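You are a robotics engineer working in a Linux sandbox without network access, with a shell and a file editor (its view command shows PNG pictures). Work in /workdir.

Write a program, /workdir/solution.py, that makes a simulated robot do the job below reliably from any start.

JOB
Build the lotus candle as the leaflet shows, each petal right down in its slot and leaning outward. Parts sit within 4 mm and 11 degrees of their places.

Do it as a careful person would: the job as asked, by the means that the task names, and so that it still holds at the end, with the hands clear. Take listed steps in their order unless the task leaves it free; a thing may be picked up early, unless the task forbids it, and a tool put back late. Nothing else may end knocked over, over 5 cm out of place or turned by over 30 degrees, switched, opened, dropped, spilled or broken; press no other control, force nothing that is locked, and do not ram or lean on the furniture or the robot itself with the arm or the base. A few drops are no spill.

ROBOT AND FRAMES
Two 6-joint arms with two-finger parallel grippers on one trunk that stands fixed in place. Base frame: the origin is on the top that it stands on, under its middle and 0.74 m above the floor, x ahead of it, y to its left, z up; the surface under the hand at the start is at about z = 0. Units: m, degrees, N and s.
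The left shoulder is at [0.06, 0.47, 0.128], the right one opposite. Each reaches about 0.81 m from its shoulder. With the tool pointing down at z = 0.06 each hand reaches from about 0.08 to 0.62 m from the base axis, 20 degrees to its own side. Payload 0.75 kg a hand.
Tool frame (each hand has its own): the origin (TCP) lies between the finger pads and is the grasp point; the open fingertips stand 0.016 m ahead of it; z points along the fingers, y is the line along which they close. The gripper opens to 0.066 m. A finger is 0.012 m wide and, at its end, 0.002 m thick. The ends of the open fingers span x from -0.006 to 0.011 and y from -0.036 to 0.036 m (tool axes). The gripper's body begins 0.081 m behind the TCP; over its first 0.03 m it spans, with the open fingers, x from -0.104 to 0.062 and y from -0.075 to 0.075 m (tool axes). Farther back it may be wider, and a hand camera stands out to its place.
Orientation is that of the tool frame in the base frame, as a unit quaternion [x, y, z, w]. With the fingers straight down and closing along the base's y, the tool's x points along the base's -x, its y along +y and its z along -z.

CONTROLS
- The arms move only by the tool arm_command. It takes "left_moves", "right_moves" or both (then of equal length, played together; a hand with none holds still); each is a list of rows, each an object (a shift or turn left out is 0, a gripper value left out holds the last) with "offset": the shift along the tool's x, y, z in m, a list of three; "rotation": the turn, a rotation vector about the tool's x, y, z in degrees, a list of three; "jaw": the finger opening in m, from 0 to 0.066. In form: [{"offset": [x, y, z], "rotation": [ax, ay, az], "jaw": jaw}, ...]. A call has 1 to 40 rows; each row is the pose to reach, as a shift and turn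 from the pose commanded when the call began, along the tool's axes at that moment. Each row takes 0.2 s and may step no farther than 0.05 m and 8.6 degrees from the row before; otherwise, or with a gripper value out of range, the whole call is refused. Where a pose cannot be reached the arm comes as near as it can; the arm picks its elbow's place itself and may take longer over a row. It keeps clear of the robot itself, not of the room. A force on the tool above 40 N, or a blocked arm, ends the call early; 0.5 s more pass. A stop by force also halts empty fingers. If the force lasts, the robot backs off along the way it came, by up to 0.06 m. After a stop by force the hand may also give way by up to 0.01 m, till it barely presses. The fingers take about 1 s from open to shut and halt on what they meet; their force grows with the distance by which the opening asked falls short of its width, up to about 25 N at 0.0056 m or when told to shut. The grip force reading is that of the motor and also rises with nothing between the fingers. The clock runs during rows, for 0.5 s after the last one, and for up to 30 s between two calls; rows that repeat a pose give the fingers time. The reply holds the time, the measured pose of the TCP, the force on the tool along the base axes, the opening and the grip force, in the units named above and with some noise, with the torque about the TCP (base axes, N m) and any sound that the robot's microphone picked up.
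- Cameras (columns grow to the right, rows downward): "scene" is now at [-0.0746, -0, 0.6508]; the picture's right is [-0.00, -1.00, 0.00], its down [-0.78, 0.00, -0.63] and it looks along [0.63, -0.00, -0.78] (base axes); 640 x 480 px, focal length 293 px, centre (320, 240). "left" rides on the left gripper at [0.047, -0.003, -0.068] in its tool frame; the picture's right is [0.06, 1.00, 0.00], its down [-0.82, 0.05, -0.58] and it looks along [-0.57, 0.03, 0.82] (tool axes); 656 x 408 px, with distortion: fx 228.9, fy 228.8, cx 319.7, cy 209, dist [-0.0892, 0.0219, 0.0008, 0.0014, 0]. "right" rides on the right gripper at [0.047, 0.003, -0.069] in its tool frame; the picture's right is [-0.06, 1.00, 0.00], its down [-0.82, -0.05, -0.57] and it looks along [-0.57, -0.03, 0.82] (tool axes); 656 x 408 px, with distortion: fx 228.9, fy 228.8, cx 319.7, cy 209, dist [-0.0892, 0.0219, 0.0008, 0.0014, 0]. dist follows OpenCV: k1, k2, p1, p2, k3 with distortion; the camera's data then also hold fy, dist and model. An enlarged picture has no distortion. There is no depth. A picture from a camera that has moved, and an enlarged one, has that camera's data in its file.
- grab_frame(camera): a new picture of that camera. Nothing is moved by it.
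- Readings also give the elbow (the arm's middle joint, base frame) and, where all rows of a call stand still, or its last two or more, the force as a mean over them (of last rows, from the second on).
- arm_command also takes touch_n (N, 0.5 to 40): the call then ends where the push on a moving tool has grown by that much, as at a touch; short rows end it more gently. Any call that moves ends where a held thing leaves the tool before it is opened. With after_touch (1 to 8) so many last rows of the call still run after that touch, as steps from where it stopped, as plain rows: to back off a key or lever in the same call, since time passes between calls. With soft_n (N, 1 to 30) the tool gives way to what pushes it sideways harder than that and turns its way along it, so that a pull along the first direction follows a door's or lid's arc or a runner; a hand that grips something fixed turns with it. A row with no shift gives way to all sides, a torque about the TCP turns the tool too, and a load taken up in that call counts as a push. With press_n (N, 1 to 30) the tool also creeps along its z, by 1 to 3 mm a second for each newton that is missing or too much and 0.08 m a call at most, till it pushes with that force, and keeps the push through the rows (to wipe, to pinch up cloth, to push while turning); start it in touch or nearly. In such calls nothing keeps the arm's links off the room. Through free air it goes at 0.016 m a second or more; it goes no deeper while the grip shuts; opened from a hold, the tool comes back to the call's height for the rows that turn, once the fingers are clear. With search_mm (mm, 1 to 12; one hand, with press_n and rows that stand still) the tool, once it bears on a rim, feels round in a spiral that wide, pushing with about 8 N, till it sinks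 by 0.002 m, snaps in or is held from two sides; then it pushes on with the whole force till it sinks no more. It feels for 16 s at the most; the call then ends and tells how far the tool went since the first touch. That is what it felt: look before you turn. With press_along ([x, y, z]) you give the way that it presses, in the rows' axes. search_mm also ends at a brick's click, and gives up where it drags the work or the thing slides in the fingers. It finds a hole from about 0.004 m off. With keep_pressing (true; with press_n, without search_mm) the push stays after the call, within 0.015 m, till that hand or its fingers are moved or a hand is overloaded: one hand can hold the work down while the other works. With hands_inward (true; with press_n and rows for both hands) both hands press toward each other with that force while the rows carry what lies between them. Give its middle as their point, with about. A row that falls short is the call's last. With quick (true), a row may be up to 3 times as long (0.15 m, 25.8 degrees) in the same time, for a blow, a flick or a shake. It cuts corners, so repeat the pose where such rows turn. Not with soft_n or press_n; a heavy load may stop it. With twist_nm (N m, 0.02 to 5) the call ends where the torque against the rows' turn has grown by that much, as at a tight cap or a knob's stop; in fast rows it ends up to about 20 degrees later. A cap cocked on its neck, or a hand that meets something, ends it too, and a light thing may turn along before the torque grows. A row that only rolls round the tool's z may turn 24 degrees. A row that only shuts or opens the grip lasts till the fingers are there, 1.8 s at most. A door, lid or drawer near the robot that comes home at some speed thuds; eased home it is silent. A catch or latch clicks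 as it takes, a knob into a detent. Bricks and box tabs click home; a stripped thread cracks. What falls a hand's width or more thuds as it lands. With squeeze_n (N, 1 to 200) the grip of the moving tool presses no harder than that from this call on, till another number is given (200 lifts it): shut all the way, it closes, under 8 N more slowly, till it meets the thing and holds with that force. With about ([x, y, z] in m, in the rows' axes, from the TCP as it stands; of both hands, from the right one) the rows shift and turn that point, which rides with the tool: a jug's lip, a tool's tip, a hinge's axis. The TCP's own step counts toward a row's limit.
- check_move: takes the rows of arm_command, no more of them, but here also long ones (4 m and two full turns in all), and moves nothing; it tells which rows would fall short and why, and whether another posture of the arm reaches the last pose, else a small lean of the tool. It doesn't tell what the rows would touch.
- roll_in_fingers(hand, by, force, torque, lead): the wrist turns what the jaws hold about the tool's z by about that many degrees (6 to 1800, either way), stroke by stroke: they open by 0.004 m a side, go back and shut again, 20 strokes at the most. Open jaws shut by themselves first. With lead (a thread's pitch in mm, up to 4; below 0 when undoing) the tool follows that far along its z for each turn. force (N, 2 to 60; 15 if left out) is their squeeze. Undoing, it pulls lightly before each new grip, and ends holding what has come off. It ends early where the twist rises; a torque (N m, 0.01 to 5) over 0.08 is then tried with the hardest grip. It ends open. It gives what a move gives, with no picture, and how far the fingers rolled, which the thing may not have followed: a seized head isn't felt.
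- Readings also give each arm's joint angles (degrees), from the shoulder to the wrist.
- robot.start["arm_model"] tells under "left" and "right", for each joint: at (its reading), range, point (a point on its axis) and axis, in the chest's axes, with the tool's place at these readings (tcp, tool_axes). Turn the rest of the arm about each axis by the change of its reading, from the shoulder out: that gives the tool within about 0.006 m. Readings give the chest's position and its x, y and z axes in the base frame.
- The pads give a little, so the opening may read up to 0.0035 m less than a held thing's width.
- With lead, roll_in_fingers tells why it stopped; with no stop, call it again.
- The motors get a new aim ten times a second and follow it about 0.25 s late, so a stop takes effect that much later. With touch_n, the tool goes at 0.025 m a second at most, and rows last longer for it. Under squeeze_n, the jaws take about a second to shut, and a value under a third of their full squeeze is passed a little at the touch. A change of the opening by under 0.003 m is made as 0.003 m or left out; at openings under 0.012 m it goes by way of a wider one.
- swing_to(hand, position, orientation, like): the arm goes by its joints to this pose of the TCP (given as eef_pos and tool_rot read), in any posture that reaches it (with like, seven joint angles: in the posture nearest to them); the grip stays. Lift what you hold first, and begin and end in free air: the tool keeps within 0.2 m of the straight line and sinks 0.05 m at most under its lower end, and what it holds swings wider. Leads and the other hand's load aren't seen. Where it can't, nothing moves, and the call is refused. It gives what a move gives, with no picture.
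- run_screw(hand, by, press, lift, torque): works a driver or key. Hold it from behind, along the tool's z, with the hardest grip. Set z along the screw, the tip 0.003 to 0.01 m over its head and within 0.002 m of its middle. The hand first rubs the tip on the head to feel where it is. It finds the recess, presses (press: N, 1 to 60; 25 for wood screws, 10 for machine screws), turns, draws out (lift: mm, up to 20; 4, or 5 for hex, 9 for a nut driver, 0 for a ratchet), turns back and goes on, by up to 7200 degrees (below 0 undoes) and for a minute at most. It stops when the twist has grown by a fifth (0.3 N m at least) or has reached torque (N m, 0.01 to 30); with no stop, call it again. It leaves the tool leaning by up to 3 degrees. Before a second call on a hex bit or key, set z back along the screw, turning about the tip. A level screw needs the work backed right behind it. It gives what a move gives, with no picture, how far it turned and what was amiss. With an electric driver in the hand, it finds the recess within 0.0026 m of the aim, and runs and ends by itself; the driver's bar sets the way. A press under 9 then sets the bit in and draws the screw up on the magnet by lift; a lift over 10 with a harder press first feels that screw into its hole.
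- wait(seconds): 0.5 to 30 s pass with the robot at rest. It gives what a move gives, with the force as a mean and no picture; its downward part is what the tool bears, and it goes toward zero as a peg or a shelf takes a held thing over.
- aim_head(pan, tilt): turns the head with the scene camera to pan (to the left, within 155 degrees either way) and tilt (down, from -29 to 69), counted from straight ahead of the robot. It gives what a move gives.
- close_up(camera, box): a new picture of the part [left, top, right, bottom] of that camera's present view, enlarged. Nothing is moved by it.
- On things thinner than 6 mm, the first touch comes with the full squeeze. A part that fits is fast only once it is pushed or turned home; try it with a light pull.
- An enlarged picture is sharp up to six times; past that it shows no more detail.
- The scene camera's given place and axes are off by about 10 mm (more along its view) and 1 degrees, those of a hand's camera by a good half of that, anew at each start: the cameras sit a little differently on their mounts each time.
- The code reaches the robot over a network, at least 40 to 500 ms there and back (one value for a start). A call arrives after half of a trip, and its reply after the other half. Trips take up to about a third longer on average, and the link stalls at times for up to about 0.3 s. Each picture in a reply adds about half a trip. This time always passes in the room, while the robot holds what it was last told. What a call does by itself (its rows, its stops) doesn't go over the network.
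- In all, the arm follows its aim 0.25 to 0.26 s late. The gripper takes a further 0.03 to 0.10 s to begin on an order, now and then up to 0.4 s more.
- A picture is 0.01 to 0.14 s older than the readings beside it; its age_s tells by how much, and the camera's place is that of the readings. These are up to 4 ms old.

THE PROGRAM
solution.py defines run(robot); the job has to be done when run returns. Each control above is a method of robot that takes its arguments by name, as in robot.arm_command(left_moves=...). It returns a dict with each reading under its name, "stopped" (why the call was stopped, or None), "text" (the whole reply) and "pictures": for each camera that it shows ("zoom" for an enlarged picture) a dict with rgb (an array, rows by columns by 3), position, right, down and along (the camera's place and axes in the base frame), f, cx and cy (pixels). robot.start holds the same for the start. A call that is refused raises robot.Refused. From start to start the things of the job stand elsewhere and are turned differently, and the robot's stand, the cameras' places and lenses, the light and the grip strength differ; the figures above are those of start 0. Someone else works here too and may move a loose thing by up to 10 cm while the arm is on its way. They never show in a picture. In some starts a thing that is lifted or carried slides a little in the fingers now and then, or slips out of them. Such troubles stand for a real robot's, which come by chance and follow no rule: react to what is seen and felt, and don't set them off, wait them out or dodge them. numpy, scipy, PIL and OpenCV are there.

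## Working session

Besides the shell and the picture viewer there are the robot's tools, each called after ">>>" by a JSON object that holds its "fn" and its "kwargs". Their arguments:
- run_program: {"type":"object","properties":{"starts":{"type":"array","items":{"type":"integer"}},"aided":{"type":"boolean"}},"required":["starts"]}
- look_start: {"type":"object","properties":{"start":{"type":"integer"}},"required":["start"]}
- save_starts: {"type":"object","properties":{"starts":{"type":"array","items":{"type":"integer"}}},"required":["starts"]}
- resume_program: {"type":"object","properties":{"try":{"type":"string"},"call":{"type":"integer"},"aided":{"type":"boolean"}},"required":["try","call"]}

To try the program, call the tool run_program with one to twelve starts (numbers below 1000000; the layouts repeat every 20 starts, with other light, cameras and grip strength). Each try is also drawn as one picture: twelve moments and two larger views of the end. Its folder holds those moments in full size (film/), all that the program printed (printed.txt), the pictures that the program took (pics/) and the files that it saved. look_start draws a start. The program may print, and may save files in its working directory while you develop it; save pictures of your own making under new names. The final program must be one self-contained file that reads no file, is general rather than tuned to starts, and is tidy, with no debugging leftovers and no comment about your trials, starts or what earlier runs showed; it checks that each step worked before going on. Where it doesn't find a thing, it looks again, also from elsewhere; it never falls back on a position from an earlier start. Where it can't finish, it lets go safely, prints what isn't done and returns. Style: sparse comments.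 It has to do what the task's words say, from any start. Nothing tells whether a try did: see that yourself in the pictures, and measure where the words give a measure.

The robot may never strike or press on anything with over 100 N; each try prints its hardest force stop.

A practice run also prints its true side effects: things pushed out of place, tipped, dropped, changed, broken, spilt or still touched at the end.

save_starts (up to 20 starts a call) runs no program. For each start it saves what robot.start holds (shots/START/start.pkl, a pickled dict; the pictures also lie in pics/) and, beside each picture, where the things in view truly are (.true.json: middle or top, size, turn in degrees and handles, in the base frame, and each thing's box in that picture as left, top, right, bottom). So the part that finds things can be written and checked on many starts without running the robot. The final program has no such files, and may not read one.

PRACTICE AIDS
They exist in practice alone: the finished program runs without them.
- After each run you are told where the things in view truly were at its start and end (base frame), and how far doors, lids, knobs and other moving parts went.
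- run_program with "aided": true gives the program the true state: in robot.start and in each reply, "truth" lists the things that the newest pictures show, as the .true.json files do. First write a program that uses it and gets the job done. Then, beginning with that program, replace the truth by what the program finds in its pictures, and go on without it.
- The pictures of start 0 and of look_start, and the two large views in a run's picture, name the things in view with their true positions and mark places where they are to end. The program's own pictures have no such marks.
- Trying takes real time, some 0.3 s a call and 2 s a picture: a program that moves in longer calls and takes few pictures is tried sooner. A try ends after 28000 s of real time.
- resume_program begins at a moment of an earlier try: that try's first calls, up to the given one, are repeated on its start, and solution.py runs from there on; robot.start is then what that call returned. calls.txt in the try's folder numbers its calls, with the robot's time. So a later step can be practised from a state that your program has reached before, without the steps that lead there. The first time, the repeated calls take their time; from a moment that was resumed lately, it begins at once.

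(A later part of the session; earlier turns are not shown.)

```bash
cd /workdir && cat src/geo.py src/kin.py src/view.py src/base.py src/shape.py
```

```text
import itertools
import math
from contextlib import ExitStack, contextmanager
from functools import partial

import cv2
import numpy as np
from scipy.optimize import linear_sum_assignment
from scipy.spatial.transform import Rotation

MM = 1e-3
DEG = math.pi / 180


# ---------------------------------------------------------------- geometry

def shift(x=0.0, y=0.0, z=0.0):
    T = np.eye(4)
    T[:3, 3] = x, y, z
    return T


def turn(axis, angle):
    c, s = math.cos(angle), math.sin(angle)
    i, j = (axis + 1) % 3, (axis + 2) % 3
    T = np.eye(4)
    T[i, i], T[i, j], T[j, i], T[j, j] = c, -s, s, c
    return T


def rx(angle):
    return turn(0, angle)


def ry(angle):
    return turn(1, angle)


def rz(angle):
    return turn(2, angle)


def inv(T):
    out = np.eye(4)
    out[:3, :3] = T[:3, :3].T
    out[:3, 3] = -T[:3, :3].T @ T[:3, 3]
    return out


def to_pose(v):
    T = np.eye(4)
    T[:3, :3] = cv2.Rodrigues(np.array(v[3:6], float))[0]
    T[:3, 3] = v[:3]
    return T


def to_vector(T):
    return np.r_[T[:3, 3], Rotation.from_matrix(T[:3, :3]).as_rotvec()]


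def apply(T, points):
    return np.asarray(points) @ T[:3, :3].T + T[:3, 3]


def moved(T, offset):
    return shift(*offset) @ T


def unit(v):
    return v / np.maximum(np.linalg.norm(v, axis=-1, keepdims=True), 1e-12)


def norm(v):
    return float(np.linalg.norm(v))


def wrap(angle):
    return (angle + math.pi) % (2 * math.pi) - math.pi


def heading(T):
    return math.atan2(T[1, 0] - T[0, 1], T[0, 0] + T[1, 1])


def on_floor(x, y, angle):
    return shift(x, y) @ rz(angle)


def levelled(T):
    return on_floor(T[0, 3], T[1, 3], heading(T))


def tilt(T):
    return math.acos(min(1.0, max(-1.0, T[2, 2])))


def gap(A, B):
    v = to_vector(inv(A) @ B)
    return norm(v[:3]), norm(v[3:])


def blend(A, B, share):
    return A @ to_pose(to_vector(inv(A) @ B) * share)


# ---------------------------------------------------------------- kinematics

JOINTS = [0, 1, 3, 4, 5, 6]
FLANGE = ry(90 * DEG)
ELBOW_LEAD = math.atan2(0.05955, 0.3)


class Kinematics:
    def __init__(self, start, side):
        model = start["arm_model"][side]
        point = np.array(model["point"])
        self.sign = -1 if side == "left" else 1
        self.shoulder = point[1] + [0, 0, start["chest position"][2]]
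        self.upper = norm(point[3] - point[1])
        self.fore = norm(point[5] - point[3])
        self.hand = norm(point[5] - model["tcp"])
        self.limits = np.array(model["range"])[JOINTS] * DEG

    def frames(self, q):
        s = self.sign
        waist = shift(*self.shoulder) @ rz(s * q[0])
        upper = waist @ ry(q[1] + ELBOW_LEAD)
        elbow = upper @ shift(z=self.upper) @ ry(q[2] - ELBOW_LEAD - 90 * DEG)
        fore = elbow @ shift(x=self.fore) @ rx(s * q[3])
        wrist = fore @ ry(q[4])
        roll = wrist @ rx(s * q[5])
        return waist, upper, elbow, fore, wrist, roll, roll @ shift(x=self.hand) @ FLANGE

    def forward(self, q):
        return self.frames(q)[-1]

    def axes(self, frames):
        s = self.sign
        return np.array([k * T[:3, i] for T, i, k in zip(frames, (2, 1, 1, 0, 1, 0), (s, 1, 1, s, 1, s))])

    def jacobian(self, q):
        frames = self.frames(q)
        axes = self.axes(frames)
        arms = frames[-1][:3, 3] - np.array([T[:3, 3] for T in frames[:6]])
        return np.vstack([np.cross(axes, arms).T, axes.T])

    def inverse(self, T, near=None):
        """Joint angles for a tool pose, or None; with near, the wrist roll is not wrapped."""
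        w = T[:3, 3] - self.hand * T[:3, 2] - self.shoulder
        azimuth, out, far = math.atan2(w[1], w[0]), math.hypot(w[0], w[1]), norm(w)
        bend = (far ** 2 - self.upper ** 2 - self.fore ** 2) / (2 * self.upper * self.fore)
        if abs(bend) > 0.995:
            return None
        bend = math.acos(bend)
        lean = math.atan2(out, w[2]) - math.atan2(self.fore * math.sin(bend), self.upper + self.fore * math.cos(bend))
        W = (rz(azimuth) @ ry(lean + bend - 90 * DEG)).T[:3, :3] @ T[:3, :3] @ FLANGE[:3, :3].T
        s = self.sign
        q = np.array([s * azimuth, lean - ELBOW_LEAD, bend + ELBOW_LEAD, s * math.atan2(W[1, 0], -W[2, 0]),
                      math.acos(min(1.0, max(-1.0, W[0, 0]))), s * math.atan2(W[0, 1], W[0, 2])])
        if near is not None:
            q[5] = near[5] + wrap(q[5] - near[5])
        return q

    def margin(self, q):
        return -1.0 if q is None else float(np.min(np.minimum(q - self.limits[:, 0], self.limits[:, 1] - q)))

    def measured(self, reading, side):
        q = np.array(reading[side + "_joint angles"])[JOINTS] * DEG
        miss = np.array(reading[side + "_eef_pos"]) - self.forward(q)[:3, 3]
        J = self.jacobian(q)[:3]
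        return q + J.T @ np.linalg.solve(J @ J.T + 0.02 * np.eye(3), miss)


# ---------------------------------------------------------------- pictures

# Hues are log(red / green), log(blue / green) after white balance, with their spreads.
HUES = {
    "blue": ((-0.43, 0.165), (0.13, 0.07)),
    "pink": ((0.49, 0.06), (0.13, 0.07)),
    "white": ((0.04, -0.115), (0.04, 0.05)),
    "green": ((-0.125, -0.22), (0.055, 0.075)),
    "wood": ((0.27, -0.27), (0.08, 0.08)),
    "wax": ((0.25, -0.72), (0.12, 0.2)),
    "grey": ((-0.015, 0.03), (0.04, 0.045)),
}


def given_pose(picture):
    U, _, V = np.linalg.svd(np.c_[picture["right"], picture["down"], picture["along"]])
    T = shift(*picture["position"])
    T[:3, :3] = U @ V
    return T


def hue_of(colours, cast):
    logs = np.log(colours + 4.0)
    return logs[..., 0] - logs[..., 1] - cast[0], logs[..., 2] - logs[..., 1] - cast[1]


def share_of(kind, colours, cast):
    """How likely these colours are of that kind, from 0 to 1."""
    a, b = hue_of(colours, cast)
    light = colours.mean(-1)
    grain = (3.0 / (light + 4.0)) ** 2
    total, own = 1e-4, 0.0
    for name, ((a0, b0), (sa, sb)) in HUES.items():
        like = np.exp(-0.5 * ((a - a0) ** 2 / (sa * sa + grain) + (b - b0) ** 2 / (sb * sb + grain)))
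        if name == "white":
            like = like * np.clip((light - 55.0) / 25.0, 0, 1)
        total = total + like
        if name == kind:
            own = like
    return own / total


class View:
    """An undistorted picture with the camera's pose in the room."""

    def __init__(self, picture, pose, cast, joints=None):
        self.rgb = cv2.GaussianBlur(picture["rgb"].astype(np.float32), (0, 0), 0.8)
        self.f = picture["f"]
        self.centre = np.array([picture["cx"], picture["cy"]]) - 0.5
        self.size = np.array(self.rgb.shape[1::-1])
        self.joints = joints
        self.pose = pose
        self.cast = cast
        self.covered = np.zeros(self.rgb.shape[:2], np.uint8)
        self.shares = {}

    def share(self, kind):
        if kind == "paper" and kind not in self.shares:
            self.shares[kind] = np.log(self.rgb.mean(2) + 10)
        if kind not in self.shares:
            self.shares[kind] = share_of(kind, self.rgb, self.cast).astype(np.float32)
        return self.shares[kind]

    def pixels(self, local):
        return local[..., :2] / np.maximum(local[..., 2:], 5 * MM) * self.f + self.centre

    def project(self, points, pose=None):
        T = inv(self.pose)
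        return self.pixels(apply(T if pose is None else T @ pose, points))

    def on_level(self, pixels, z):
        rays = np.insert((np.asarray(pixels, float) - self.centre) / self.f, 2, 1.0, axis=-1) @ self.pose[:3, :3].T
        return self.pose[:3, 3] + rays * ((z - self.pose[2, 3]) / np.minimum(rays[..., 2:], -0.05))

    def scale(self, point):
        return self.f / max(apply(inv(self.pose), point)[2], 0.03)

    def read(self, image, pixels, smooth=True):
        grid = np.asarray(pixels, np.float32)
        flat = np.resize(grid, (-(-grid[..., 0].size // 512), 512, 2))
        if not flat.size:
            return np.zeros(grid.shape[:-1] + image.shape[2:], image.dtype)
        got = cv2.remap(image, flat, None, cv2.INTER_LINEAR if smooth else cv2.INTER_NEAREST,
                        borderMode=cv2.BORDER_REPLICATE)
        return got.reshape(-1, *image.shape[2:])[:grid[..., 0].size].reshape(grid.shape[:-1] + image.shape[2:])

    def cover(self, pixels):
        cv2.fillConvexPoly(self.covered, cv2.convexHull(pixels.clip(-9000, 9000).astype(np.int32)), 1)

    def shows(self, pixels):
        inside = np.all((pixels > 3) & (pixels < self.size - 4), axis=-1)
        return inside & (self.read(self.covered, pixels, False) == 0)

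    def across(self, pose, points, tangents, outward):
        """Pixels of edge points, and the picture's unit normals that point outward there."""
        at = self.project(points, pose)
        along = unit(self.project(points + tangents * 0.1 * MM, pose) - at)
        normals = along[:, ::-1] * [1, -1]
        side = np.sum(normals * (self.project(points + outward * 0.1 * MM, pose) - at), axis=1)
        return at, normals * np.where(side < 0, -1, 1)[:, None]

    def profile(self, image, at, normals, steps):
        return self.read(image, at[:, None] + normals[:, None] * np.asarray(steps)[..., None])


# ---------------------------------------------------------------- fitting models to edges

def search_steps(reach):
    count = int(min(max(reach / 0.5, 3), 24))
    return np.linspace(-reach, reach, 2 * count + 1)


def best_step(response, steps):
    """Place and height of each row's best peak, nearer ones preferred."""
    rows = np.arange(len(response))
    i = np.clip((response * (1 - 0.35 * (steps / steps[-1]) ** 2)).argmax(1), 1, len(steps) - 2)
    i = np.clip(i + (response[rows, i + 1] > response[rows, i]) - (response[rows, i - 1] > response[rows, i]),
                1, len(steps) - 2)
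    a, b, c = response[rows, i - 1], response[rows, i], response[rows, i + 1]
    fine = np.clip(0.5 * (a - c) / np.minimum(a - 2 * b + c, -1e-9), -1, 1)
    return steps[i] + fine * (steps[1] - steps[0]), np.where((b >= a) & (b >= c), b, 0.0)


class Edges:
    """Model points and the picture's edges found for them; weights of 0 mark those not found."""

    def __init__(self, view, points, at, normals, offsets, weights):
        self.view, self.points, self.normals, self.weights = view, points, normals, weights
        self.targets = at + normals * offsets[:, None]

    def linearise(self, pose):
        T = inv(self.view.pose) @ pose
        local = apply(T, self.points)
        miss = np.sum((self.view.pixels(local) - self.targets) * self.normals, axis=1)
        slope = np.c_[self.normals, -np.sum(self.normals * local[:, :2], axis=1) / local[:, 2]]
        slope = (slope * (self.view.f / local[:, 2:])) @ T[:3, :3]
        return miss, np.c_[slope, np.cross(self.points, slope)]


class Prior:
    """Where a thing is expected; the spreads (mm, degrees) hold along the axes of a frame."""

    def __init__(self, pose, mm, degrees, frame=None):
        self.pose = pose
        self.frame = shift(*pose[:3, 3]) if frame is None else frame
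        self.weights = 1 / np.r_[np.ones(3) * mm * MM, np.ones(3) * degrees * DEG]

    def linearise(self, pose):
        miss = to_vector(inv(self.frame) @ pose @ inv(self.pose) @ self.frame)
        A = inv(self.frame) @ pose
        J = np.zeros((6, 6))
        J[:3, :3] = J[3:, 3:] = A[:3, :3]
        J[:3, 3:] = np.cross(A[:3, 3], A[:3, :3].T).T
        return miss * self.weights, J * self.weights[:, None]


class Fit:
    def __init__(self, pose, score, count, information):
        self.pose, self.score, self.count, self.information = pose, score, count, information


def align(model, views, pose, prior, reaches):
    """Draws the model's edges onto those of the views, searching ever less far (mm)."""
    for reach in reaches:
        scales = [view.scale(pose[:3, 3]) * MM for view in views]
        found = [model.match(view, pose, max(reach * scale, 1.5), reach < 0.9) for view, scale in zip(views, scales)]
        for _ in range(3):
            miss, J = prior.linearise(pose)
            H, g = J.T @ J, J.T @ miss
            information, hits = np.zeros((6, 6)), 0.0
            for edges, scale in zip(found, scales):
                miss, J = edges.linearise(pose)
                width = max(0.3 * reach * scale, 0.5)
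                w = edges.weights / (1 + (miss / width) ** 2) / (2 * width) ** 2
                information += J.T @ (J * w[:, None])
                g += J.T @ (miss * w)
                hits += np.sum((edges.weights > 0.2) & (np.abs(miss) < max(0.45 * scale, 1.0)))
            pose = pose @ to_pose(-np.linalg.solve(H + information, g))
    count = sum(len(edges.points) for edges in found)
    return Fit(pose, hits / max(count, 20), count, information)


def slide(model, view, pose, reach):
    """The level shift, within reach (mm), that lays the model's outline best over the picture."""
    at, normals, image = model.outline(view, pose)
    scale = view.scale(pose[:3, 3]) * MM
    step = max(1.0, 0.8 * scale, reach * scale / 30)
    soft = cv2.GaussianBlur(image, (0, 0), step)
    slope = np.dstack([cv2.Sobel(soft, cv2.CV_32F, 1, 0), cv2.Sobel(soft, cv2.CV_32F, 0, 1)]) * step / 8
    line = np.arange(-int(reach * scale / step) - 1, int(reach * scale / step) + 2) * step
    shifts = np.stack(np.meshgrid(line, line), -1).reshape(-1, 2)
    pick = np.linspace(0, len(at) - 1, min(len(at), 120)).astype(int)
    where = at[pick] + shifts[:, None]
    response = -np.sum(view.read(slope, where) * normals[pick], axis=-1) * view.shows(where)
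    score = np.tanh(response * 8).sum(1) / max(len(pick), 1)
    middle = view.project(pose[:3, 3])
    goal = view.on_level(middle + shifts[score.argmax()], pose[2, 3])
    return moved(pose, goal - view.on_level(middle, pose[2, 3])), float(score.max())


# ---------------------------------------------------------------- the lotus base

RINGS = {"blue": (8, 69 * MM, 26 * MM, 22.5 * DEG), "pink": (6, 47 * MM, 39 * MM, 0.0),
         "white": (4, 27 * MM, 52 * MM, 45 * DEG)}
TIERS = [(109 * MM, 9 * MM), (80.8 * MM, 26 * MM), (58 * MM, 39 * MM), (36 * MM, 52 * MM)]
SLOT_HALF = np.array([2.7, 8.4]) * MM
CHAMFER = 1.53 * MM
HOLE_RADIUS = 16.4 * MM


def slot_pose(kind, index):
    """Mouth of a slot in the base's frame, x pointing outward."""
    count, radius, top, phase = RINGS.get(kind, (1, 0.0, TIERS[-1][1], 0.0))
    return rz(phase + 2 * math.pi * index / count) @ shift(radius, 0, top)


def circle(count):
    angles = np.arange(count) * 2 * math.pi / count
    return np.c_[np.cos(angles), np.sin(angles), np.zeros(count)]


def level_tangents(outward):
    return np.cross([0, 0, 1.0], outward)


class BaseModel:
    def __init__(self):
        mouth, outward = [], []
        for side in (1, -1):
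            for y in np.linspace(-6.5, 6.5, 5) * MM:
                mouth.append([side * SLOT_HALF[0], y, 0])
                outward.append([side, 0, 0])
            for x in (-1.3 * MM, 1.3 * MM):
                mouth.append([x, side * SLOT_HALF[1], 0])
                outward.append([0, side, 0])
        self.slots = [(kind, i) for kind in RINGS for i in range(RINGS[kind][0])]
        poses = [slot_pose(*slot) for slot in self.slots]
        walls = np.vstack([apply(T, mouth) for T in poses] + [circle(32) * HOLE_RADIUS + [0, 0, TIERS[-1][1]]])
        self.outward = np.vstack([np.array(outward) @ T[:3, :3].T for T in poses] + [circle(32)])
        bevel = np.r_[np.full(len(walls) - 32, CHAMFER), np.full(32, 1.02 * MM)][:, None]
        self.upper = walls + self.outward * bevel
        self.lower = walls - bevel * [0, 0, 1]
        self.owner = np.r_[np.repeat(np.arange(len(poses)), len(mouth)), np.full(32, len(poses))]
        self.filled = set()

    def in_sight(self, view, pose, points):
        eye = apply(inv(pose), view.pose[:3, 3])
        seen = view.shows(view.project(points, pose))
        for radius, top in TIERS[2:]:
            way = (top - points[:, 2]) / (eye[2] - points[:, 2])
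            above = points + (eye - points) * way[:, None]
            seen &= (way < 1e-4) | (np.hypot(above[:, 0], above[:, 1]) > radius + MM)
        return seen

    def mouths(self, view, pose):
        free = ~np.isin(self.owner, [i for i, slot in enumerate(self.slots) if slot in self.filled])
        keep = free & self.in_sight(view, pose, self.upper)
        return self.upper[keep], self.lower[keep], self.outward[keep]

    def rim(self, view, pose):
        outward = circle(72)
        near = outward @ apply(inv(pose), view.pose[:3, 3]) > TIERS[1][0]
        points = outward * TIERS[1][0] + np.outer(np.where(near, TIERS[0][1], TIERS[1][1] - 0.3 * MM), [0, 0, 1])
        keep = self.in_sight(view, pose, points)
        return points[keep], outward[keep]

    def outline(self, view, pose):
        upper, lower, outward = self.mouths(view, pose)
        rim, away = self.rim(view, pose)
        outward = np.vstack([outward, away])
        at, normals = view.across(pose, np.vstack([(upper + lower) / 2, rim]), level_tangents(outward), outward)
        return at, normals, -np.log(view.rgb[..., 2] + 15) * 0.6

    def match(self, view, pose, reach, fine):
        steps = search_steps(reach)
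        half = max(0.7, (steps[1] - steps[0]) * 0.6)
        upper, lower, outward = self.mouths(view, pose)
        at, normals = view.across(pose, upper, level_tangents(outward), outward)
        below = view.project(lower, pose)
        light = view.rgb[..., 1] if fine else np.log(view.rgb[..., 1] + 10)
        rises = [view.profile(light, p, normals, steps + half) - view.profile(light, p, normals, steps - half)
                 for p in (at, below)]
        if fine:
            apart = np.sum((at - below) * normals, axis=1) > 2.2
            (first, high), (second, deep) = best_step(rises[0], steps), best_step(rises[1], steps)
            weights = np.r_[np.clip(high / 10 - 0.3, 0, 1), np.clip(deep / 10 - 0.3, 0, 1)]
        else:
            apart = np.ones(len(at), bool)
            first, high = best_step(sum(np.sqrt(np.maximum(rise, 0)) for rise in rises), steps)
            second, weights = first, np.tile(np.clip(high - 0.3, 0, 0.5), 2)
        beside = share_of("green", view.read(view.rgb, at + normals * (first[:, None] + 2.5)), view.cast)
        keep = np.tile(apart | (apart.mean() < 0.3 if len(at) else False), 2)
        parts = [(np.vstack([upper, lower])[keep], np.vstack([at, below])[keep], np.vstack([normals, normals])[keep],
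                  np.r_[first, second][keep], (weights * np.tile(beside > 0.5, 2))[keep])]
        rim, outward = self.rim(view, pose)
        at, normals = view.across(pose, rim, level_tangents(outward), outward)
        inner, outer = (view.profile(view.rgb, at, normals, steps + side * half) for side in (-1, 1))
        green = share_of("green", view.profile(view.rgb, at, normals, steps - half - 2), view.cast)
        offsets, high = best_step((outer - inner)[..., 2] * (green > 0.5), steps)
        parts.append((rim, at, normals, offsets, np.clip(high / 20 - 0.3, 0, 0.4)))
        return Edges(view, *(np.concatenate(column) for column in zip(*parts)))

    def colour_cast(self, view, pose):
        points = circle(60) * 78 * MM + [0, 0, TIERS[1][1]]
        points = np.vstack([points, circle(30) * 20 * MM + [0, 0, TIERS[3][1]]])
        colours = view.read(view.rgb, view.project(points[self.in_sight(view, pose, points)], pose))
        return np.median(hue_of(colours, (-0.115, -0.195)), axis=1)


def rough_cast(rgb):
    """White balance from the brightest pale surfaces."""
    colours = cv2.blur(rgb.astype(np.float32), (5, 5))[::3, ::3].reshape(-1, 3)
    pale = colours.min(1)
    return np.median(hue_of(colours[(pale > np.percentile(pale, 93)) & (colours.max(1) < 256)], (0.0, 0.0)), axis=1)


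# ---------------------------------------------------------------- shapes

# Sections from the foot of the tab to the tip, in mm. Rows: outward, up, half width, half thickness, belly.
SECTIONS = {
    "blue": [[0, 0, 0, 1.2, 2.9, 6.0, 9.3, 12.7, 16.2, 19.9, 23.6, 27.3, 30.9, 34.5, 37.7, 40.4],
             [0, 0.8, 13.5, 18.4, 21.5, 24.9, 28.0, 31.0, 33.9, 36.6, 39.3, 41.9, 44.7, 47.5, 50.9, 54.7],
             [7.3, 8, 8, 11.3, 13.9, 16.7, 18.8, 20.3, 20.5, 20.4, 18.9, 17.1, 14.4, 10.4, 5.6, 0.7],
             [1.8, 2.5, 2.5, 1.85, 1.55, 1.5, 1.45, 1.45, 1.4, 1.35, 1.3, 1.3, 1.25, 1.2, 1.2, 1.15],
             [0, 0, 0, 0.3, 1.3, 2.0, 2.6, 3.1, 3.3, 3.3, 2.9, 2.4, 1.7, 0.9, 0.3, 0]],
    "pink": [[0, 0, 0, 0.2, 0.8, 2.5, 4.3, 6.4, 8.6, 11.1, 13.6, 16.1, 18.6, 21.1, 23.1, 24.8],
             [0, 0.8, 13.6, 16.8, 19.8, 23.9, 27.9, 31.8, 35.6, 39.2, 42.9, 46.5, 50.2, 53.7, 57.7, 61.8],
             [7.3, 8, 8, 9.6, 11.5, 14.2, 16.6, 18.0, 18.5, 18.5, 17.3, 15.6, 13.2, 9.6, 5.1, 0.7],
             [1.8, 2.5, 2.5, 1.9, 1.65, 1.6, 1.55, 1.55, 1.5, 1.5, 1.45, 1.45, 1.4, 1.35, 1.35, 1.3],
             [0, 0, 0, 0.2, 1.0, 1.6, 2.2, 2.7, 2.8, 2.8, 2.5, 2.0, 1.4, 0.8, 0.2, 0]],
    "white": [[0, 0, 0, 0, 0.1, 0.7, 1.3, 2.1, 3.0, 4.0, 5.1, 6.2, 7.4, 8.6, 9.4, 10.2],
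              [0, 0.8, 13.6, 16.8, 19.7, 23.5, 27.4, 31.1, 34.9, 38.7, 42.4, 46.1, 49.7, 53.4, 57.2, 61.0],
              [7.3, 8, 8, 8.6, 9.9, 12.2, 14.0, 15.3, 15.55, 15.5, 14.5, 13.1, 11.1, 7.9, 4.3, 0.7],
              [1.8, 2.5, 2.5, 2.0, 1.8, 1.75, 1.7, 1.65, 1.6, 1.55, 1.5, 1.45, 1.4, 1.35, 1.3, 1.2],
              [0, 0, 0, 0.2, 0.8, 1.3, 1.8, 2.2, 2.25, 2.25, 2.0, 1.6, 1.2, 0.6, 0.2, 0]],
}


class Shape:
    """A body swept through convex sections, matched to pictures by its silhouette."""

    def __init__(self, kind, corners, spacing, joints=None):
        self.kind = kind
        C = self.corners = corners
        self.pieces = [slice(a, b + 1) for a, b in zip(joints, joints[1:])] if joints else [slice(None)]
        after = np.roll(C, -1, 1)
        faces = unit(np.cross(after[1:] - C[:-1], C[1:] - after[:-1]))
        lids = unit(np.cross(C[[0, -1]], after[[0, -1]]).sum(1, keepdims=True)) * np.ones((C.shape[1], 1))
        caps = np.vstack([-lids[:1], faces, lids[1:]])
        starts = np.vstack([C[:-1], C]).reshape(-1, 3)
        ends = np.vstack([C[1:], after]).reshape(-1, 3)
        normals = np.stack([np.vstack([np.roll(faces, 1, 1), caps[:-1]]), np.vstack([faces, caps[1:]])], 2)
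        counts = np.maximum(np.round(np.linalg.norm(ends - starts, axis=1) / spacing), 1).astype(int)
        owner = np.repeat(np.arange(len(counts)), counts)
        share = np.concatenate([(np.arange(n) + 0.5) / n for n in counts])
        self.points = starts[owner] + (ends - starts)[owner] * share[:, None]
        self.tangents = unit(ends - starts)[owner]
        self.normals = normals.reshape(-1, 2, 3)[owner]
        self.lowest = -1.0

    @contextmanager
    def above(self, height):
        """Leaves out what lies below that height, as hidden in a slot."""
        self.lowest = height
        try:
            yield
        finally:
            self.lowest = -1.0

    def draw(self, pixels, shape):
        image = np.zeros(shape, np.uint8)
        at = np.round(pixels.clip(-4000, 4000) * 16).astype(np.int32)
        for piece in self.pieces:
            cv2.fillConvexPoly(image, cv2.convexHull(at[piece].reshape(-1, 2)), 1, shift=4)
        return image

    def mask(self, view, pose):
        return self.draw(view.project(self.corners, pose), view.covered.shape)

    def rim(self, view, pose):
        """Indices, pixels and normals of the points on the silhouette."""
        sight = self.points - apply(inv(pose), view.pose[:3, 3])
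        facing = np.einsum("ijk,ik->ij", self.normals, sight)
        index = np.flatnonzero((facing[:, 0] * facing[:, 1] < 0) & (self.points[:, 2] > self.lowest))
        at, normals = view.across(pose, self.points[index], self.tangents[index], self.normals[index].sum(1))
        corners = view.project(self.corners, pose)
        zoom = 200 / max(np.ptp(corners, axis=(0, 1)).max(), 1)
        origin = corners.min((0, 1)) - 5 / zoom
        probe = np.round((at - origin) * zoom + 2 * normals).astype(int).clip(0, 211)
        keep = self.draw((corners - origin) * zoom, (212, 212))[probe[:, 1], probe[:, 0]] == 0
        keep &= view.shows(at + 3 * normals) & view.shows(at - 3 * normals)
        return index[keep], at[keep], normals[keep]

    def outline(self, view, pose):
        return *self.rim(view, pose)[1:], view.share(self.kind)

    def match(self, view, pose, reach, fine):
        index, at, normals = self.rim(view, pose)
        steps = search_steps(reach)
        half = max(1.0, steps[1] - steps[0])
        share = view.share(self.kind)
        drop = view.profile(share, at, normals, steps - half - 1) - view.profile(share, at, normals, steps + half + 1)
        inner, outer = (view.profile(view.rgb, at, normals, steps + side * 0.7 * half) for side in (-1, 1))
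        contrast = np.linalg.norm(outer - inner, axis=-1)
        if fine:
            offsets, high = best_step(contrast * (drop > 0.3), steps)
            weights = np.clip(high / 12 - 0.3, 0, 1)
        else:
            offsets, high = best_step(np.maximum(drop, 0) * contrast / (contrast + 10), steps)
            weights = np.clip(high * 2 - 0.2, 0, 1)
        return Edges(view, self.points[index], at, normals, offsets, weights)


class Body(Shape):
    """A shape that is picked up. A grip site is a point, the half width there and its depth in the fingers."""

    def __init__(self, kind, corners, spacing, joints, sites):
        super().__init__(kind, corners, spacing, joints)
        self.sites = sites
        self.middle = sites[0][0]
        self.cloud, self.skin = surface(corners, 4 * MM), surface(corners, 1.2 * MM)

    def resting(self, turned, level=0.0):
        """The pose, turned like that, with the middle over the origin and the lowest point on the level."""
        pose = turned @ shift(*-self.middle)
        return moved(pose, [0, 0, level - apply(pose, self.corners)[..., 2].min()])


class Petal(Body):
    """Its frame stands at the foot of the tab: z up the tab, x the way that the blade leans."""

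    turns = [np.eye(4)]
    depth = 12.7 * MM
    lean = 3.5 * DEG

    def __init__(self, kind):
        x, z, wide, thick, belly = np.array(SECTIONS[kind], float) * MM
        spine = np.c_[x, 0 * x, z]
        along = unit(np.diff(spine, axis=0))
        along = unit(np.vstack([along[:1], along]) + np.vstack([along, along[-1:]]))
        back = along[:, ::-1] * [1, 0, -1]
        depths = np.outer(thick, [-1, 1, 1, 1, 1, -1]) + np.outer(belly, [0, 0, 1, 1, 0, 0])
        sides = np.outer(wide, [-1, -1, -0.4, 0.4, 1, 1])
        corners = spine[:, None] + back[:, None] * depths[..., None] + sides[..., None] * [0, 1, 0]
        sites = [((spine[8] + spine[9]) / 2, wide[8], 6 * MM), (np.array([0, 0, 5 * MM]), wide[1], 9 * MM)]
        super().__init__(kind, corners, 2 * MM, [0, 2, 3, 4, 5, 12, 15], sites)
        heel, tip = corners[1, 1], corners[-1, 1]
        self.face_up = math.atan2(tip[2] - heel[2], tip[0] - heel[0])
        self.face_down = -math.pi + math.atan2(along[7, 2], along[7, 0])
        self.flat = [self.face_up, self.face_down]
        weight = spine[7] + back[7] * MM
        self.upright = (-math.atan2(weight[0], weight[2]), math.pi - math.atan2(*(spine[-1] - weight)[[0, 2]]))
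        self.rest = self.face_up


class Candle(Body):
    turns = [rz(angle * DEG) for angle in range(0, 360, 15)]
    depth = 13.2 * MM
    lean = 0.0
    height = 70.7 * MM
    flat = [0.0, 90 * DEG]
    upright = (0.0, 0.0)
    rest = 0.0

    def __init__(self):
        rings = [(13.4, 0), (15.5, 2.1), (15.5, 68.6), (13.4, 70.7)]
        corners = np.array([circle(32) * radius + [0, 0, z] for radius, z in rings]) * MM
        super().__init__("wax", corners, 3 * MM, None, [(np.array([0, 0, 58 * MM]), 15.5 * MM, 5 * MM)])


def surface(corners, spacing):
    """Points all over a swept body, about that far apart."""
    def steps(a, b):
        count = int(np.linalg.norm(b - a, axis=-1).max() / spacing) + 1
        return [a + (b - a) * i / count for i in range(count)]

    lids = [np.broadcast_to(section.mean(0), section.shape) for section in corners[[0, -1]]]
    sections = [lids[0], *corners, lids[1]]
    rings = [ring for a, b in zip(sections, sections[1:]) for ring in steps(a, b)]
    points = np.array([p for ring in rings for a, b in zip(ring, np.roll(ring, -1, 0)) for p in steps(a, b)])
    return points[np.unique(np.round(points / (0.5 * spacing)), axis=0, return_index=True)[1]]


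def stack(sections):
    """Corners from rectangles (mm), each given as z, x from, x to, y from, y to."""
    return np.array([[[a, c, z], [b, c, z], [b, d, z], [a, d, z]] for z, a, b, c, d in sections]) * MM


SHAPES = {"blue": Petal("blue"), "pink": Petal("pink"), "white": Petal("white"), "wax": Candle()}
RACK_TOP, RACK_FLOOR = 20 * MM, 8 * MM
RACK = Shape("wood", stack([(z, -105, 105, -105, 105) for z in (0, RACK_TOP / MM)]), 6 * MM)
LEAFLET = Shape("paper", stack([(0, 0, 4, -211, 211), (262, 151, 155, -211, 211)]), 10 * MM)
```

```bash
cd /workdir && cat src/room.py src/find.py
```

```text
# ---------------------------------------------------------------- the hand and what it must clear

FINGER = stack([(16, -4, 8, 0, 2), (0, -8.5, 12.5, 0.8, 8), (-38, -26, 23, 3, 25), (-50, -31, 31, 3, 29),
                (-70, -27, 27, 3, 33)])
FINGER_POINTS = surface(FINGER, 5.5 * MM)
HAND_POINTS = np.vstack([surface(stack([(low, *plan), (high, *plan)]), 10 * MM) for low, high, *plan in [
    (-104, -68, -41, 35, -81, 81), (-100, -65, 35, 67, -16, 16), (-140, -92, -112, -41, -30, 30),
    (-240, -104, -38, 38, -38, 38)]])
PAD_MIDDLE, FINGERTIP = 2 * MM, 16 * MM


def both_sides(points, opening):
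    points = points + [0, opening / 2, 0]
    return np.stack([points, points * [1, -1, 1]])


def finger_points(opening):
    return both_sides(FINGER_POINTS, opening).reshape(-1, 3)


class Part:
    """A petal or the candle. It stands in a rack or in a slot of the base, or else it is loose."""

    def __init__(self, shape, pose, racked=False):
        self.shape, self.pose, self.racked = shape, pose, racked
        self.slot = None
        self.examined = False
        self.failures = 0

    @property
    def middle(self):
        return apply(self.pose, self.shape.middle)


class Heights:
    """The top of whatever stands at each millimetre of the table."""

    corner = np.array([-0.3, -0.85])
    size = np.array([1200, 1700])

    def __init__(self, grid=None):
        self.grid = np.zeros(self.size[::-1], np.float32) if grid is None else grid

    def cells(self, points):
        return ((points[..., :2] - self.corner) / MM + 0.5).astype(np.int32).clip(0, self.size - 1)

    def at(self, points):
        cells = self.cells(np.asarray(points))
        return self.grid[cells[..., 1], cells[..., 0]]

    def clearance(self, points):
        return (points[..., 2] - self.at(points)).min(-1)

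    def grown(self, margin):
        size = 2 * int(margin / MM) + 1
        grid = cv2.dilate(self.grid, np.ones((size, size), np.uint8))
        return Heights(grid + np.float32(margin) * (grid > 0))

    def window(self, cells, rim):
        low, high = np.maximum(cells.min(0) - rim, 0), cells.max(0) + rim + 1
        return self.grid[low[1]:high[1], low[0]:high[0]], cells - low

    def add_prism(self, outline, top):
        window, cells = self.window(self.cells(outline), 0)
        np.maximum(window, cv2.fillConvexPoly(np.zeros_like(window), cells, top), out=window)

    def add_points(self, points, grow):
        window, cells = self.window(self.cells(points), grow)
        layer = np.zeros_like(window)
        np.maximum.at(layer, (cells[:, 1], cells[:, 0]), points[:, 2] + grow * MM)
        np.maximum(window, cv2.dilate(layer, disc(grow)), out=window)


def disc(radius):
    return cv2.getStructuringElement(cv2.MORPH_ELLIPSE, (2 * radius + 1, 2 * radius + 1))


class Room:
    def __init__(self, shoulders):
        self.shoulders = shoulders
        self.base = self.leaflet = None
        self.racks, self.parts = [], []
        self.vain = []  # tool poses from which a grip has failed
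        self.clutter = 62 * MM

    @property
    def seated(self):
        return {part.slot: part for part in self.parts if part.slot}

    def seat(self, slot, base=None):
        """Where the foot of a part belongs."""
        return (self.base if base is None else base) @ slot_pose(*slot) @ shift(z=-SHAPES[slot[0]].depth)

    @staticmethod
    def sits(pose, seat, height):
        """Whether a part stands upright in that seat, at most that far above it."""
        miss = inv(seat) @ pose
        return norm(miss[:2, 3]) < 3 * MM and -4 * MM < miss[2, 3] < height and tilt(miss) < 9 * DEG

    def free_slots(self, kind):
        return [(kind, i) for i in range(RINGS[kind][0] if kind in RINGS else 1) if (kind, i) not in self.seated]

    def slot_of(self, part):
        for slot in self.free_slots(part.shape.kind):
            facing = slot[0] == "wax" or gap(self.seat(slot), part.pose)[1] < 10 * DEG
            if facing and self.sits(part.pose, self.seat(slot), 2 * MM):
                return slot
        return None

    @staticmethod
    def settled(part, pose):
        """The pose, brought down or up onto the table or a rack where it nearly lies on one."""
        if part.racked:
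            return pose
        lowest = apply(pose, part.shape.corners)[..., 2].min()
        level = min((0.0, RACK_TOP), key=lambda z: abs(z - lowest))
        return moved(pose, [0, 0, level - lowest]) if abs(level - lowest) < 3.5 * MM else pose

    def move_base(self, base):
        for part in self.seated.values():
            part.pose = base @ inv(self.base) @ part.pose
        self.base = base

    def floor(self, grow=2 * MM):
        """Heights of all that is not picked up, widened by grow."""
        heights = Heights()
        for radius, top in TIERS:
            heights.add_prism(apply(self.base, circle(48) * (radius + grow)), top)
        for rack in self.racks:
            heights.add_prism(apply(rack, RACK.corners[0] + np.sign(RACK.corners[0]) * grow), RACK_TOP)
        if self.leaflet is not None:
            _, (back, half, top) = LEAFLET.corners[:, 2]
            for share in np.linspace(0.01, 1, 60):
                plan = np.array([[share * back - 10 * MM - 2 * grow, half + 2 * grow, 0], [back + 0.02, half + 2 * grow, 0]])
                heights.add_prism(apply(self.leaflet, np.vstack([plan, plan[::-1] * [1, -1, 1]])), share * top + grow)
        for radius, top in [(55 * MM, 0.12), (34 * MM, 1.0)]:
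            heights.add_prism(circle(24) * (radius + grow), top)
        for shoulder in self.shoulders:
            heights.add_prism(apply(rz(22.5 * DEG), circle(8) * (112 * MM + grow)) + shoulder, 14 * MM)
            heights.add_prism(stack([(0, -260, 0, -70, 70)])[0] + shoulder, 0.08)
            for radius, top in [(70 * MM, 0.09), (48 * MM, 0.2)]:
                heights.add_prism(circle(24) * (radius + grow) + shoulder, top)
        return heights

    def heights(self, without=None, grow=2 * MM):
        """Heights of everything; until the table has been surveyed, clutter is taken to stand all over it."""
        heights = Heights(np.maximum(self.floor(grow).grid, self.clutter, dtype=np.float32))
        for part in self.parts:
            if part is not without:
                doubt = 0 if part.slot or part.examined else 2
                heights.add_points(apply(part.pose, part.shape.skin), max(round(grow / MM), 1) + doubt)
                if part.shape.kind == "wax":
                    heights.add_points(apply(part.pose, [[0, 0, part.shape.height + 10 * MM]]), 5)
        return heights


# ---------------------------------------------------------------- finding things in pictures

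def patches(mask):
    """The mask's connected patches, largest first."""
    count, labels, stats, _ = cv2.connectedComponentsWithStats(mask.astype(np.uint8))
    for label in 1 + np.argsort(-stats[1:, cv2.CC_STAT_AREA])[:60]:
        x, y, w, h, _ = stats[label]
        yield np.argwhere(labels[y:y + h, x:x + w] == label)[:, ::-1] + [x, y]


def on_table(point, inside=0.0):
    return -0.14 + inside < point[0] < 0.76 - inside and abs(point[1]) < 0.6 - inside


def area_of(view, pixels, z):
    point = view.on_level(pixels.mean(0), z)
    return point, len(pixels) / view.scale(point) ** 2


def spot_base(view):
    """Roughly where the green of the base is, or None."""
    green = cv2.morphologyEx((view.share("green") > 0.6).astype(np.uint8), cv2.MORPH_OPEN, disc(1))
    paler = view.rgb[..., 1] > 60
    for pixels in patches(cv2.morphologyEx(green * paler, cv2.MORPH_CLOSE, disc(int(view.f / 50)))):
        point, area = area_of(view, pixels, 0.035)
        if on_table(point) and 0.003 < area < 0.04:
            return point * [1, 1, 0]
    return None


def fit_base(model, view, guess, turns, reach):
    """The best fit of the base, turned from the guess by one of the angles and shifted by up to reach (mm)."""
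    tries = sorted((slide(model, view, guess @ rz(angle * DEG), reach) for angle in turns), key=lambda t: -t[1])
    reaches = [r for r in (8, 6, 6, 5, 4, 3, 2, 1.5, 1, 0.6, 0.4) if r <= reach / 2]
    return max((align(model, [view], pose, Prior(pose, 20, 6), reaches) for pose, _ in tries[:3]), key=lambda f: f.score)


def level_prior(pose, mm, degrees, frame=None):
    return Prior(pose, [mm, mm, 0.3], [0.2, 0.2, degrees], frame)


def find_racks(view):
    racks = []
    wood = cv2.morphologyEx((view.share("wood") > 0.5).astype(np.uint8), cv2.MORPH_OPEN, disc(2))
    for pixels in patches(wood):
        point, area = area_of(view, pixels, RACK_TOP)
        if on_table(point) and 0.008 < area < 0.07:
            plan = view.on_level(pixels, RACK_TOP)[:, :2] / MM
            centre, _, angle = cv2.minAreaRect(plan.astype(np.float32))
            pose = shift(*np.array(centre) * MM) @ rz(angle * DEG)
            fit = align(RACK, [view], pose, level_prior(pose, 30, 15), [20, 14, 10, 6, 4, 2, 1.5])
            if fit.score > 0.35:
                racks.append(fit.pose)
    return racks


def find_leaflet(view, base):
    pose, score = shift(base[0, 3] + 0.22, base[1, 3]), 0.0
    for step, count, reach in [(6, 6, 160), (2, 3, 25), (0.7, 3, 6)]:
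        tries = [slide(LEAFLET, view, pose @ rz(i * step * DEG), reach) for i in range(-count, count + 1)]
        pose, score = max(tries, key=lambda t: t[1])
    return pose if score > 0.12 else None


def outline_points(shape, view, pose):
    corners = view.project(shape.corners, pose)
    zoom = 60 / max(np.ptp(corners, axis=(0, 1)).max(), 1)
    origin = corners.min((0, 1))
    inner = cv2.erode(shape.draw((corners - origin) * zoom + 2, (65, 65)), disc(1))
    return (np.argwhere(inner)[:, ::-1] - 2) / zoom + origin


def filling(shape, view, pose):
    """The share of the silhouette that has the shape's colour."""
    inside = outline_points(shape, view, pose)
    inside = inside[view.shows(inside)]
    return float(np.mean(view.read(view.share(shape.kind), inside) > 0.4)) if len(inside) > 10 else 0.0


class Finder:
    """Explains the patches of one colour in a view by poses of the shape."""

    cell = 1.5 * MM

    def __init__(self, view, shape, room, known):
        self.view, self.shape, self.room = view, shape, room
        self.floor = room.floor(0.0)
        colour = cv2.morphologyEx((view.share(shape.kind) > 0.5).astype(np.uint8), cv2.MORPH_OPEN, disc(1))
        self.image = colour.astype(np.float32) * 2 - 1
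        self.image[view.covered > 0] = 0
        if room.leaflet is not None and apply(inv(room.leaflet), view.pose[:3, 3])[0] < 0:
            self.image[LEAFLET.mask(view, room.leaflet) > 0] = 0
        for part in known:
            self.explain(part.shape, part.pose, 2.5)

    def explain(self, shape, pose, rim):
        reach = int(rim * MM * self.view.scale(pose[:3, 3]) + 0.5)
        hidden = cv2.dilate(shape.mask(self.view, pose), disc(min(max(reach, 1), 12))) > 0
        self.image[hidden & (self.image > 0)] = 0

    def anchors(self):
        """The thickest points of the unexplained patches, thickest first."""
        depth = cv2.distanceTransform((self.image > 0).astype(np.uint8), cv2.DIST_L2, 3)
        for pixels in patches(self.image > 0):
            point, area = area_of(self.view, pixels, 0.02)
            thick = depth[pixels[:, 1], pixels[:, 0]]
            if on_table(point) and 1.5e-4 < area < 0.012 and thick.max() > 2.5 * MM * self.view.scale(point):
                yield pixels[thick.argmax()].astype(float)

    def over_base(self, point):
        return norm((point - self.room.base[:3, 3])[:2]) < TIERS[0][0]

    def families(self, anchor):
        """Groups of trial poses, each with whether it stands in a slot and whether it is free to tilt."""
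        shape, point = self.shape, self.view.on_level(anchor, 0.03)
        turned = [rz(angle * DEG) for angle in range(0, 360, 15)]
        for rack in self.room.racks if shape.kind in RINGS else []:
            if np.abs(apply(inv(rack), point)[:2]).max() < 0.125:
                stands = [rz(heading(rack) + i * 90 * DEG) @ ry(shape.lean) for i in range(4)]
                yield [shape.resting(T, RACK_FLOOR) for T in stands], True, False
        seats = [self.room.seat(slot) for slot in self.room.free_slots(shape.kind)] if self.over_base(point) else []
        if seats:
            yield [shift(z=seat[2, 3]) @ rz(heading(seat)) @ ry(shape.lean) for seat in seats], True, False
        around = self.floor.at(self.view.on_level(anchor, 0.015) + circle(12) * 0.02)
        levels = sorted({float(around.min()), float(min(around.max(), TIERS[-1][1]))})
        yield [shape.resting(T @ ry(pitch), z) for T in turned for pitch in shape.flat for z in levels], False, False
        tips = [rz(2 * math.pi * i / n) @ rx(angle * DEG) @ rz(-2 * math.pi * i / n)
                for angle, n in ((22, 6), (45, 8), (70, 10)) for i in range(n)]
        yield [shape.resting(T @ tip @ ry(pitch), sum(levels) / len(levels))
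               for T in turned[::2] for tip in tips for pitch in shape.flat], False, True

    def best_poses(self, anchor, trials, count):
        view, shape = self.view, self.shape
        step = self.cell * view.scale(view.on_level(anchor, 0.02))
        half, play = 38, 14
        line = np.arange(-half - play, half + play + 1) * step
        grid = anchor + np.stack(np.meshgrid(line, line), -1)
        crop = view.read(self.image, grid) * view.shows(grid)
        ranked = []
        for trial in trials:
            centre = apply(trial, shape.cloud).mean(0)
            pose = moved(trial, view.on_level(anchor, centre[2]) - centre)
            inside = shape.draw((view.project(shape.corners, pose) - anchor) / step + half, (2 * half + 1,) * 2)
            template = 1.5 * inside.astype(np.float32) - 0.5 * cv2.dilate(inside, disc(2)).astype(np.float32)
            _, score, _, place = cv2.minMaxLoc(cv2.matchTemplate(crop, template, cv2.TM_CCORR))
            goal = view.on_level(anchor + (np.array(place) - play) * step, centre[2])
            ranked.append((score, moved(trial, goal - centre)))
        chosen = []
        for _, pose in sorted(ranked, key=lambda t: -t[0]):
            if len(chosen) < count and all(gap(pose, other)[1] > 28 * DEG for other in chosen):
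                chosen.append(pose)
        return chosen

    def fit(self, pose, sunk, free, views):
        shape = self.shape
        frame = shift(*apply(pose, shape.middle))
        prior = Prior(pose, 12, 20, frame) if free else Prior(pose, [12, 12, 1], [1, 1, 15], frame)
        with shape.above(shape.depth + MM if sunk else -1):
            fit = align(shape, views, pose, prior, [8, 6, 4, 3, 2, 1.5, 1, 0.6][0 if free else 2:])
            if len(views) == 2:
                a, b = (align(shape, [view], fit.pose, Prior(fit.pose, 3, 2, frame), [3, 2, 1, 0.6]) for view in views)
                far, turned = gap(a.pose @ shift(*shape.middle), b.pose @ shift(*shape.middle))
                score = (a.score + b.score) / 2 - max(far / (10 * MM) - 0.4, 0) - max(turned / (20 * DEG) - 0.2, 0)
                if score > fit.score:
                    fit.pose, fit.score = blend(a.pose, b.pose, 0.5), score
        fit.score *= np.mean([filling(shape, view, fit.pose) for view in views]) / (0.85 if sunk else 1)
        return fit

    def part_at(self, anchor, views, enough):
        """The part that fits best there, and its score."""
        best, top = None, 0.0
        for trials, sunk, free in self.families(anchor):
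            for pose in self.best_poses(anchor, trials, 1 if sunk else 6 if free else 3):
                fit = self.fit(pose, sunk, free, views)
                points = apply(fit.pose, self.shape.cloud)
                height = 0.0 if sunk else np.percentile(points[:, 2] - self.floor.at(points), 3)
                score = fit.score - 0.05 * free - 20 * max(-height - 3 * MM, 0) - 5 * max(height - 6 * MM, 0)
                if score > top:
                    best, top = Part(self.shape, fit.pose, sunk and not self.over_base(fit.pose[:3, 3])), score
            if top > enough:
                break
        return best, top

    def parts(self):
        found = []
        for _ in range(24):
            anchor = next(self.anchors(), None)
            if anchor is None:
                break
            part, score = self.part_at(anchor, [self.view], 0.72)
            if score > 0.3:
                found.append((part, score))
                self.explain(part.shape, part.pose, 3)
            reach = int(14 * MM * self.view.scale(self.view.on_level(anchor, 0.02)))
            cv2.circle(self.image, tuple(anchor.astype(int)), reach, 0.0, -1)
        return found
```

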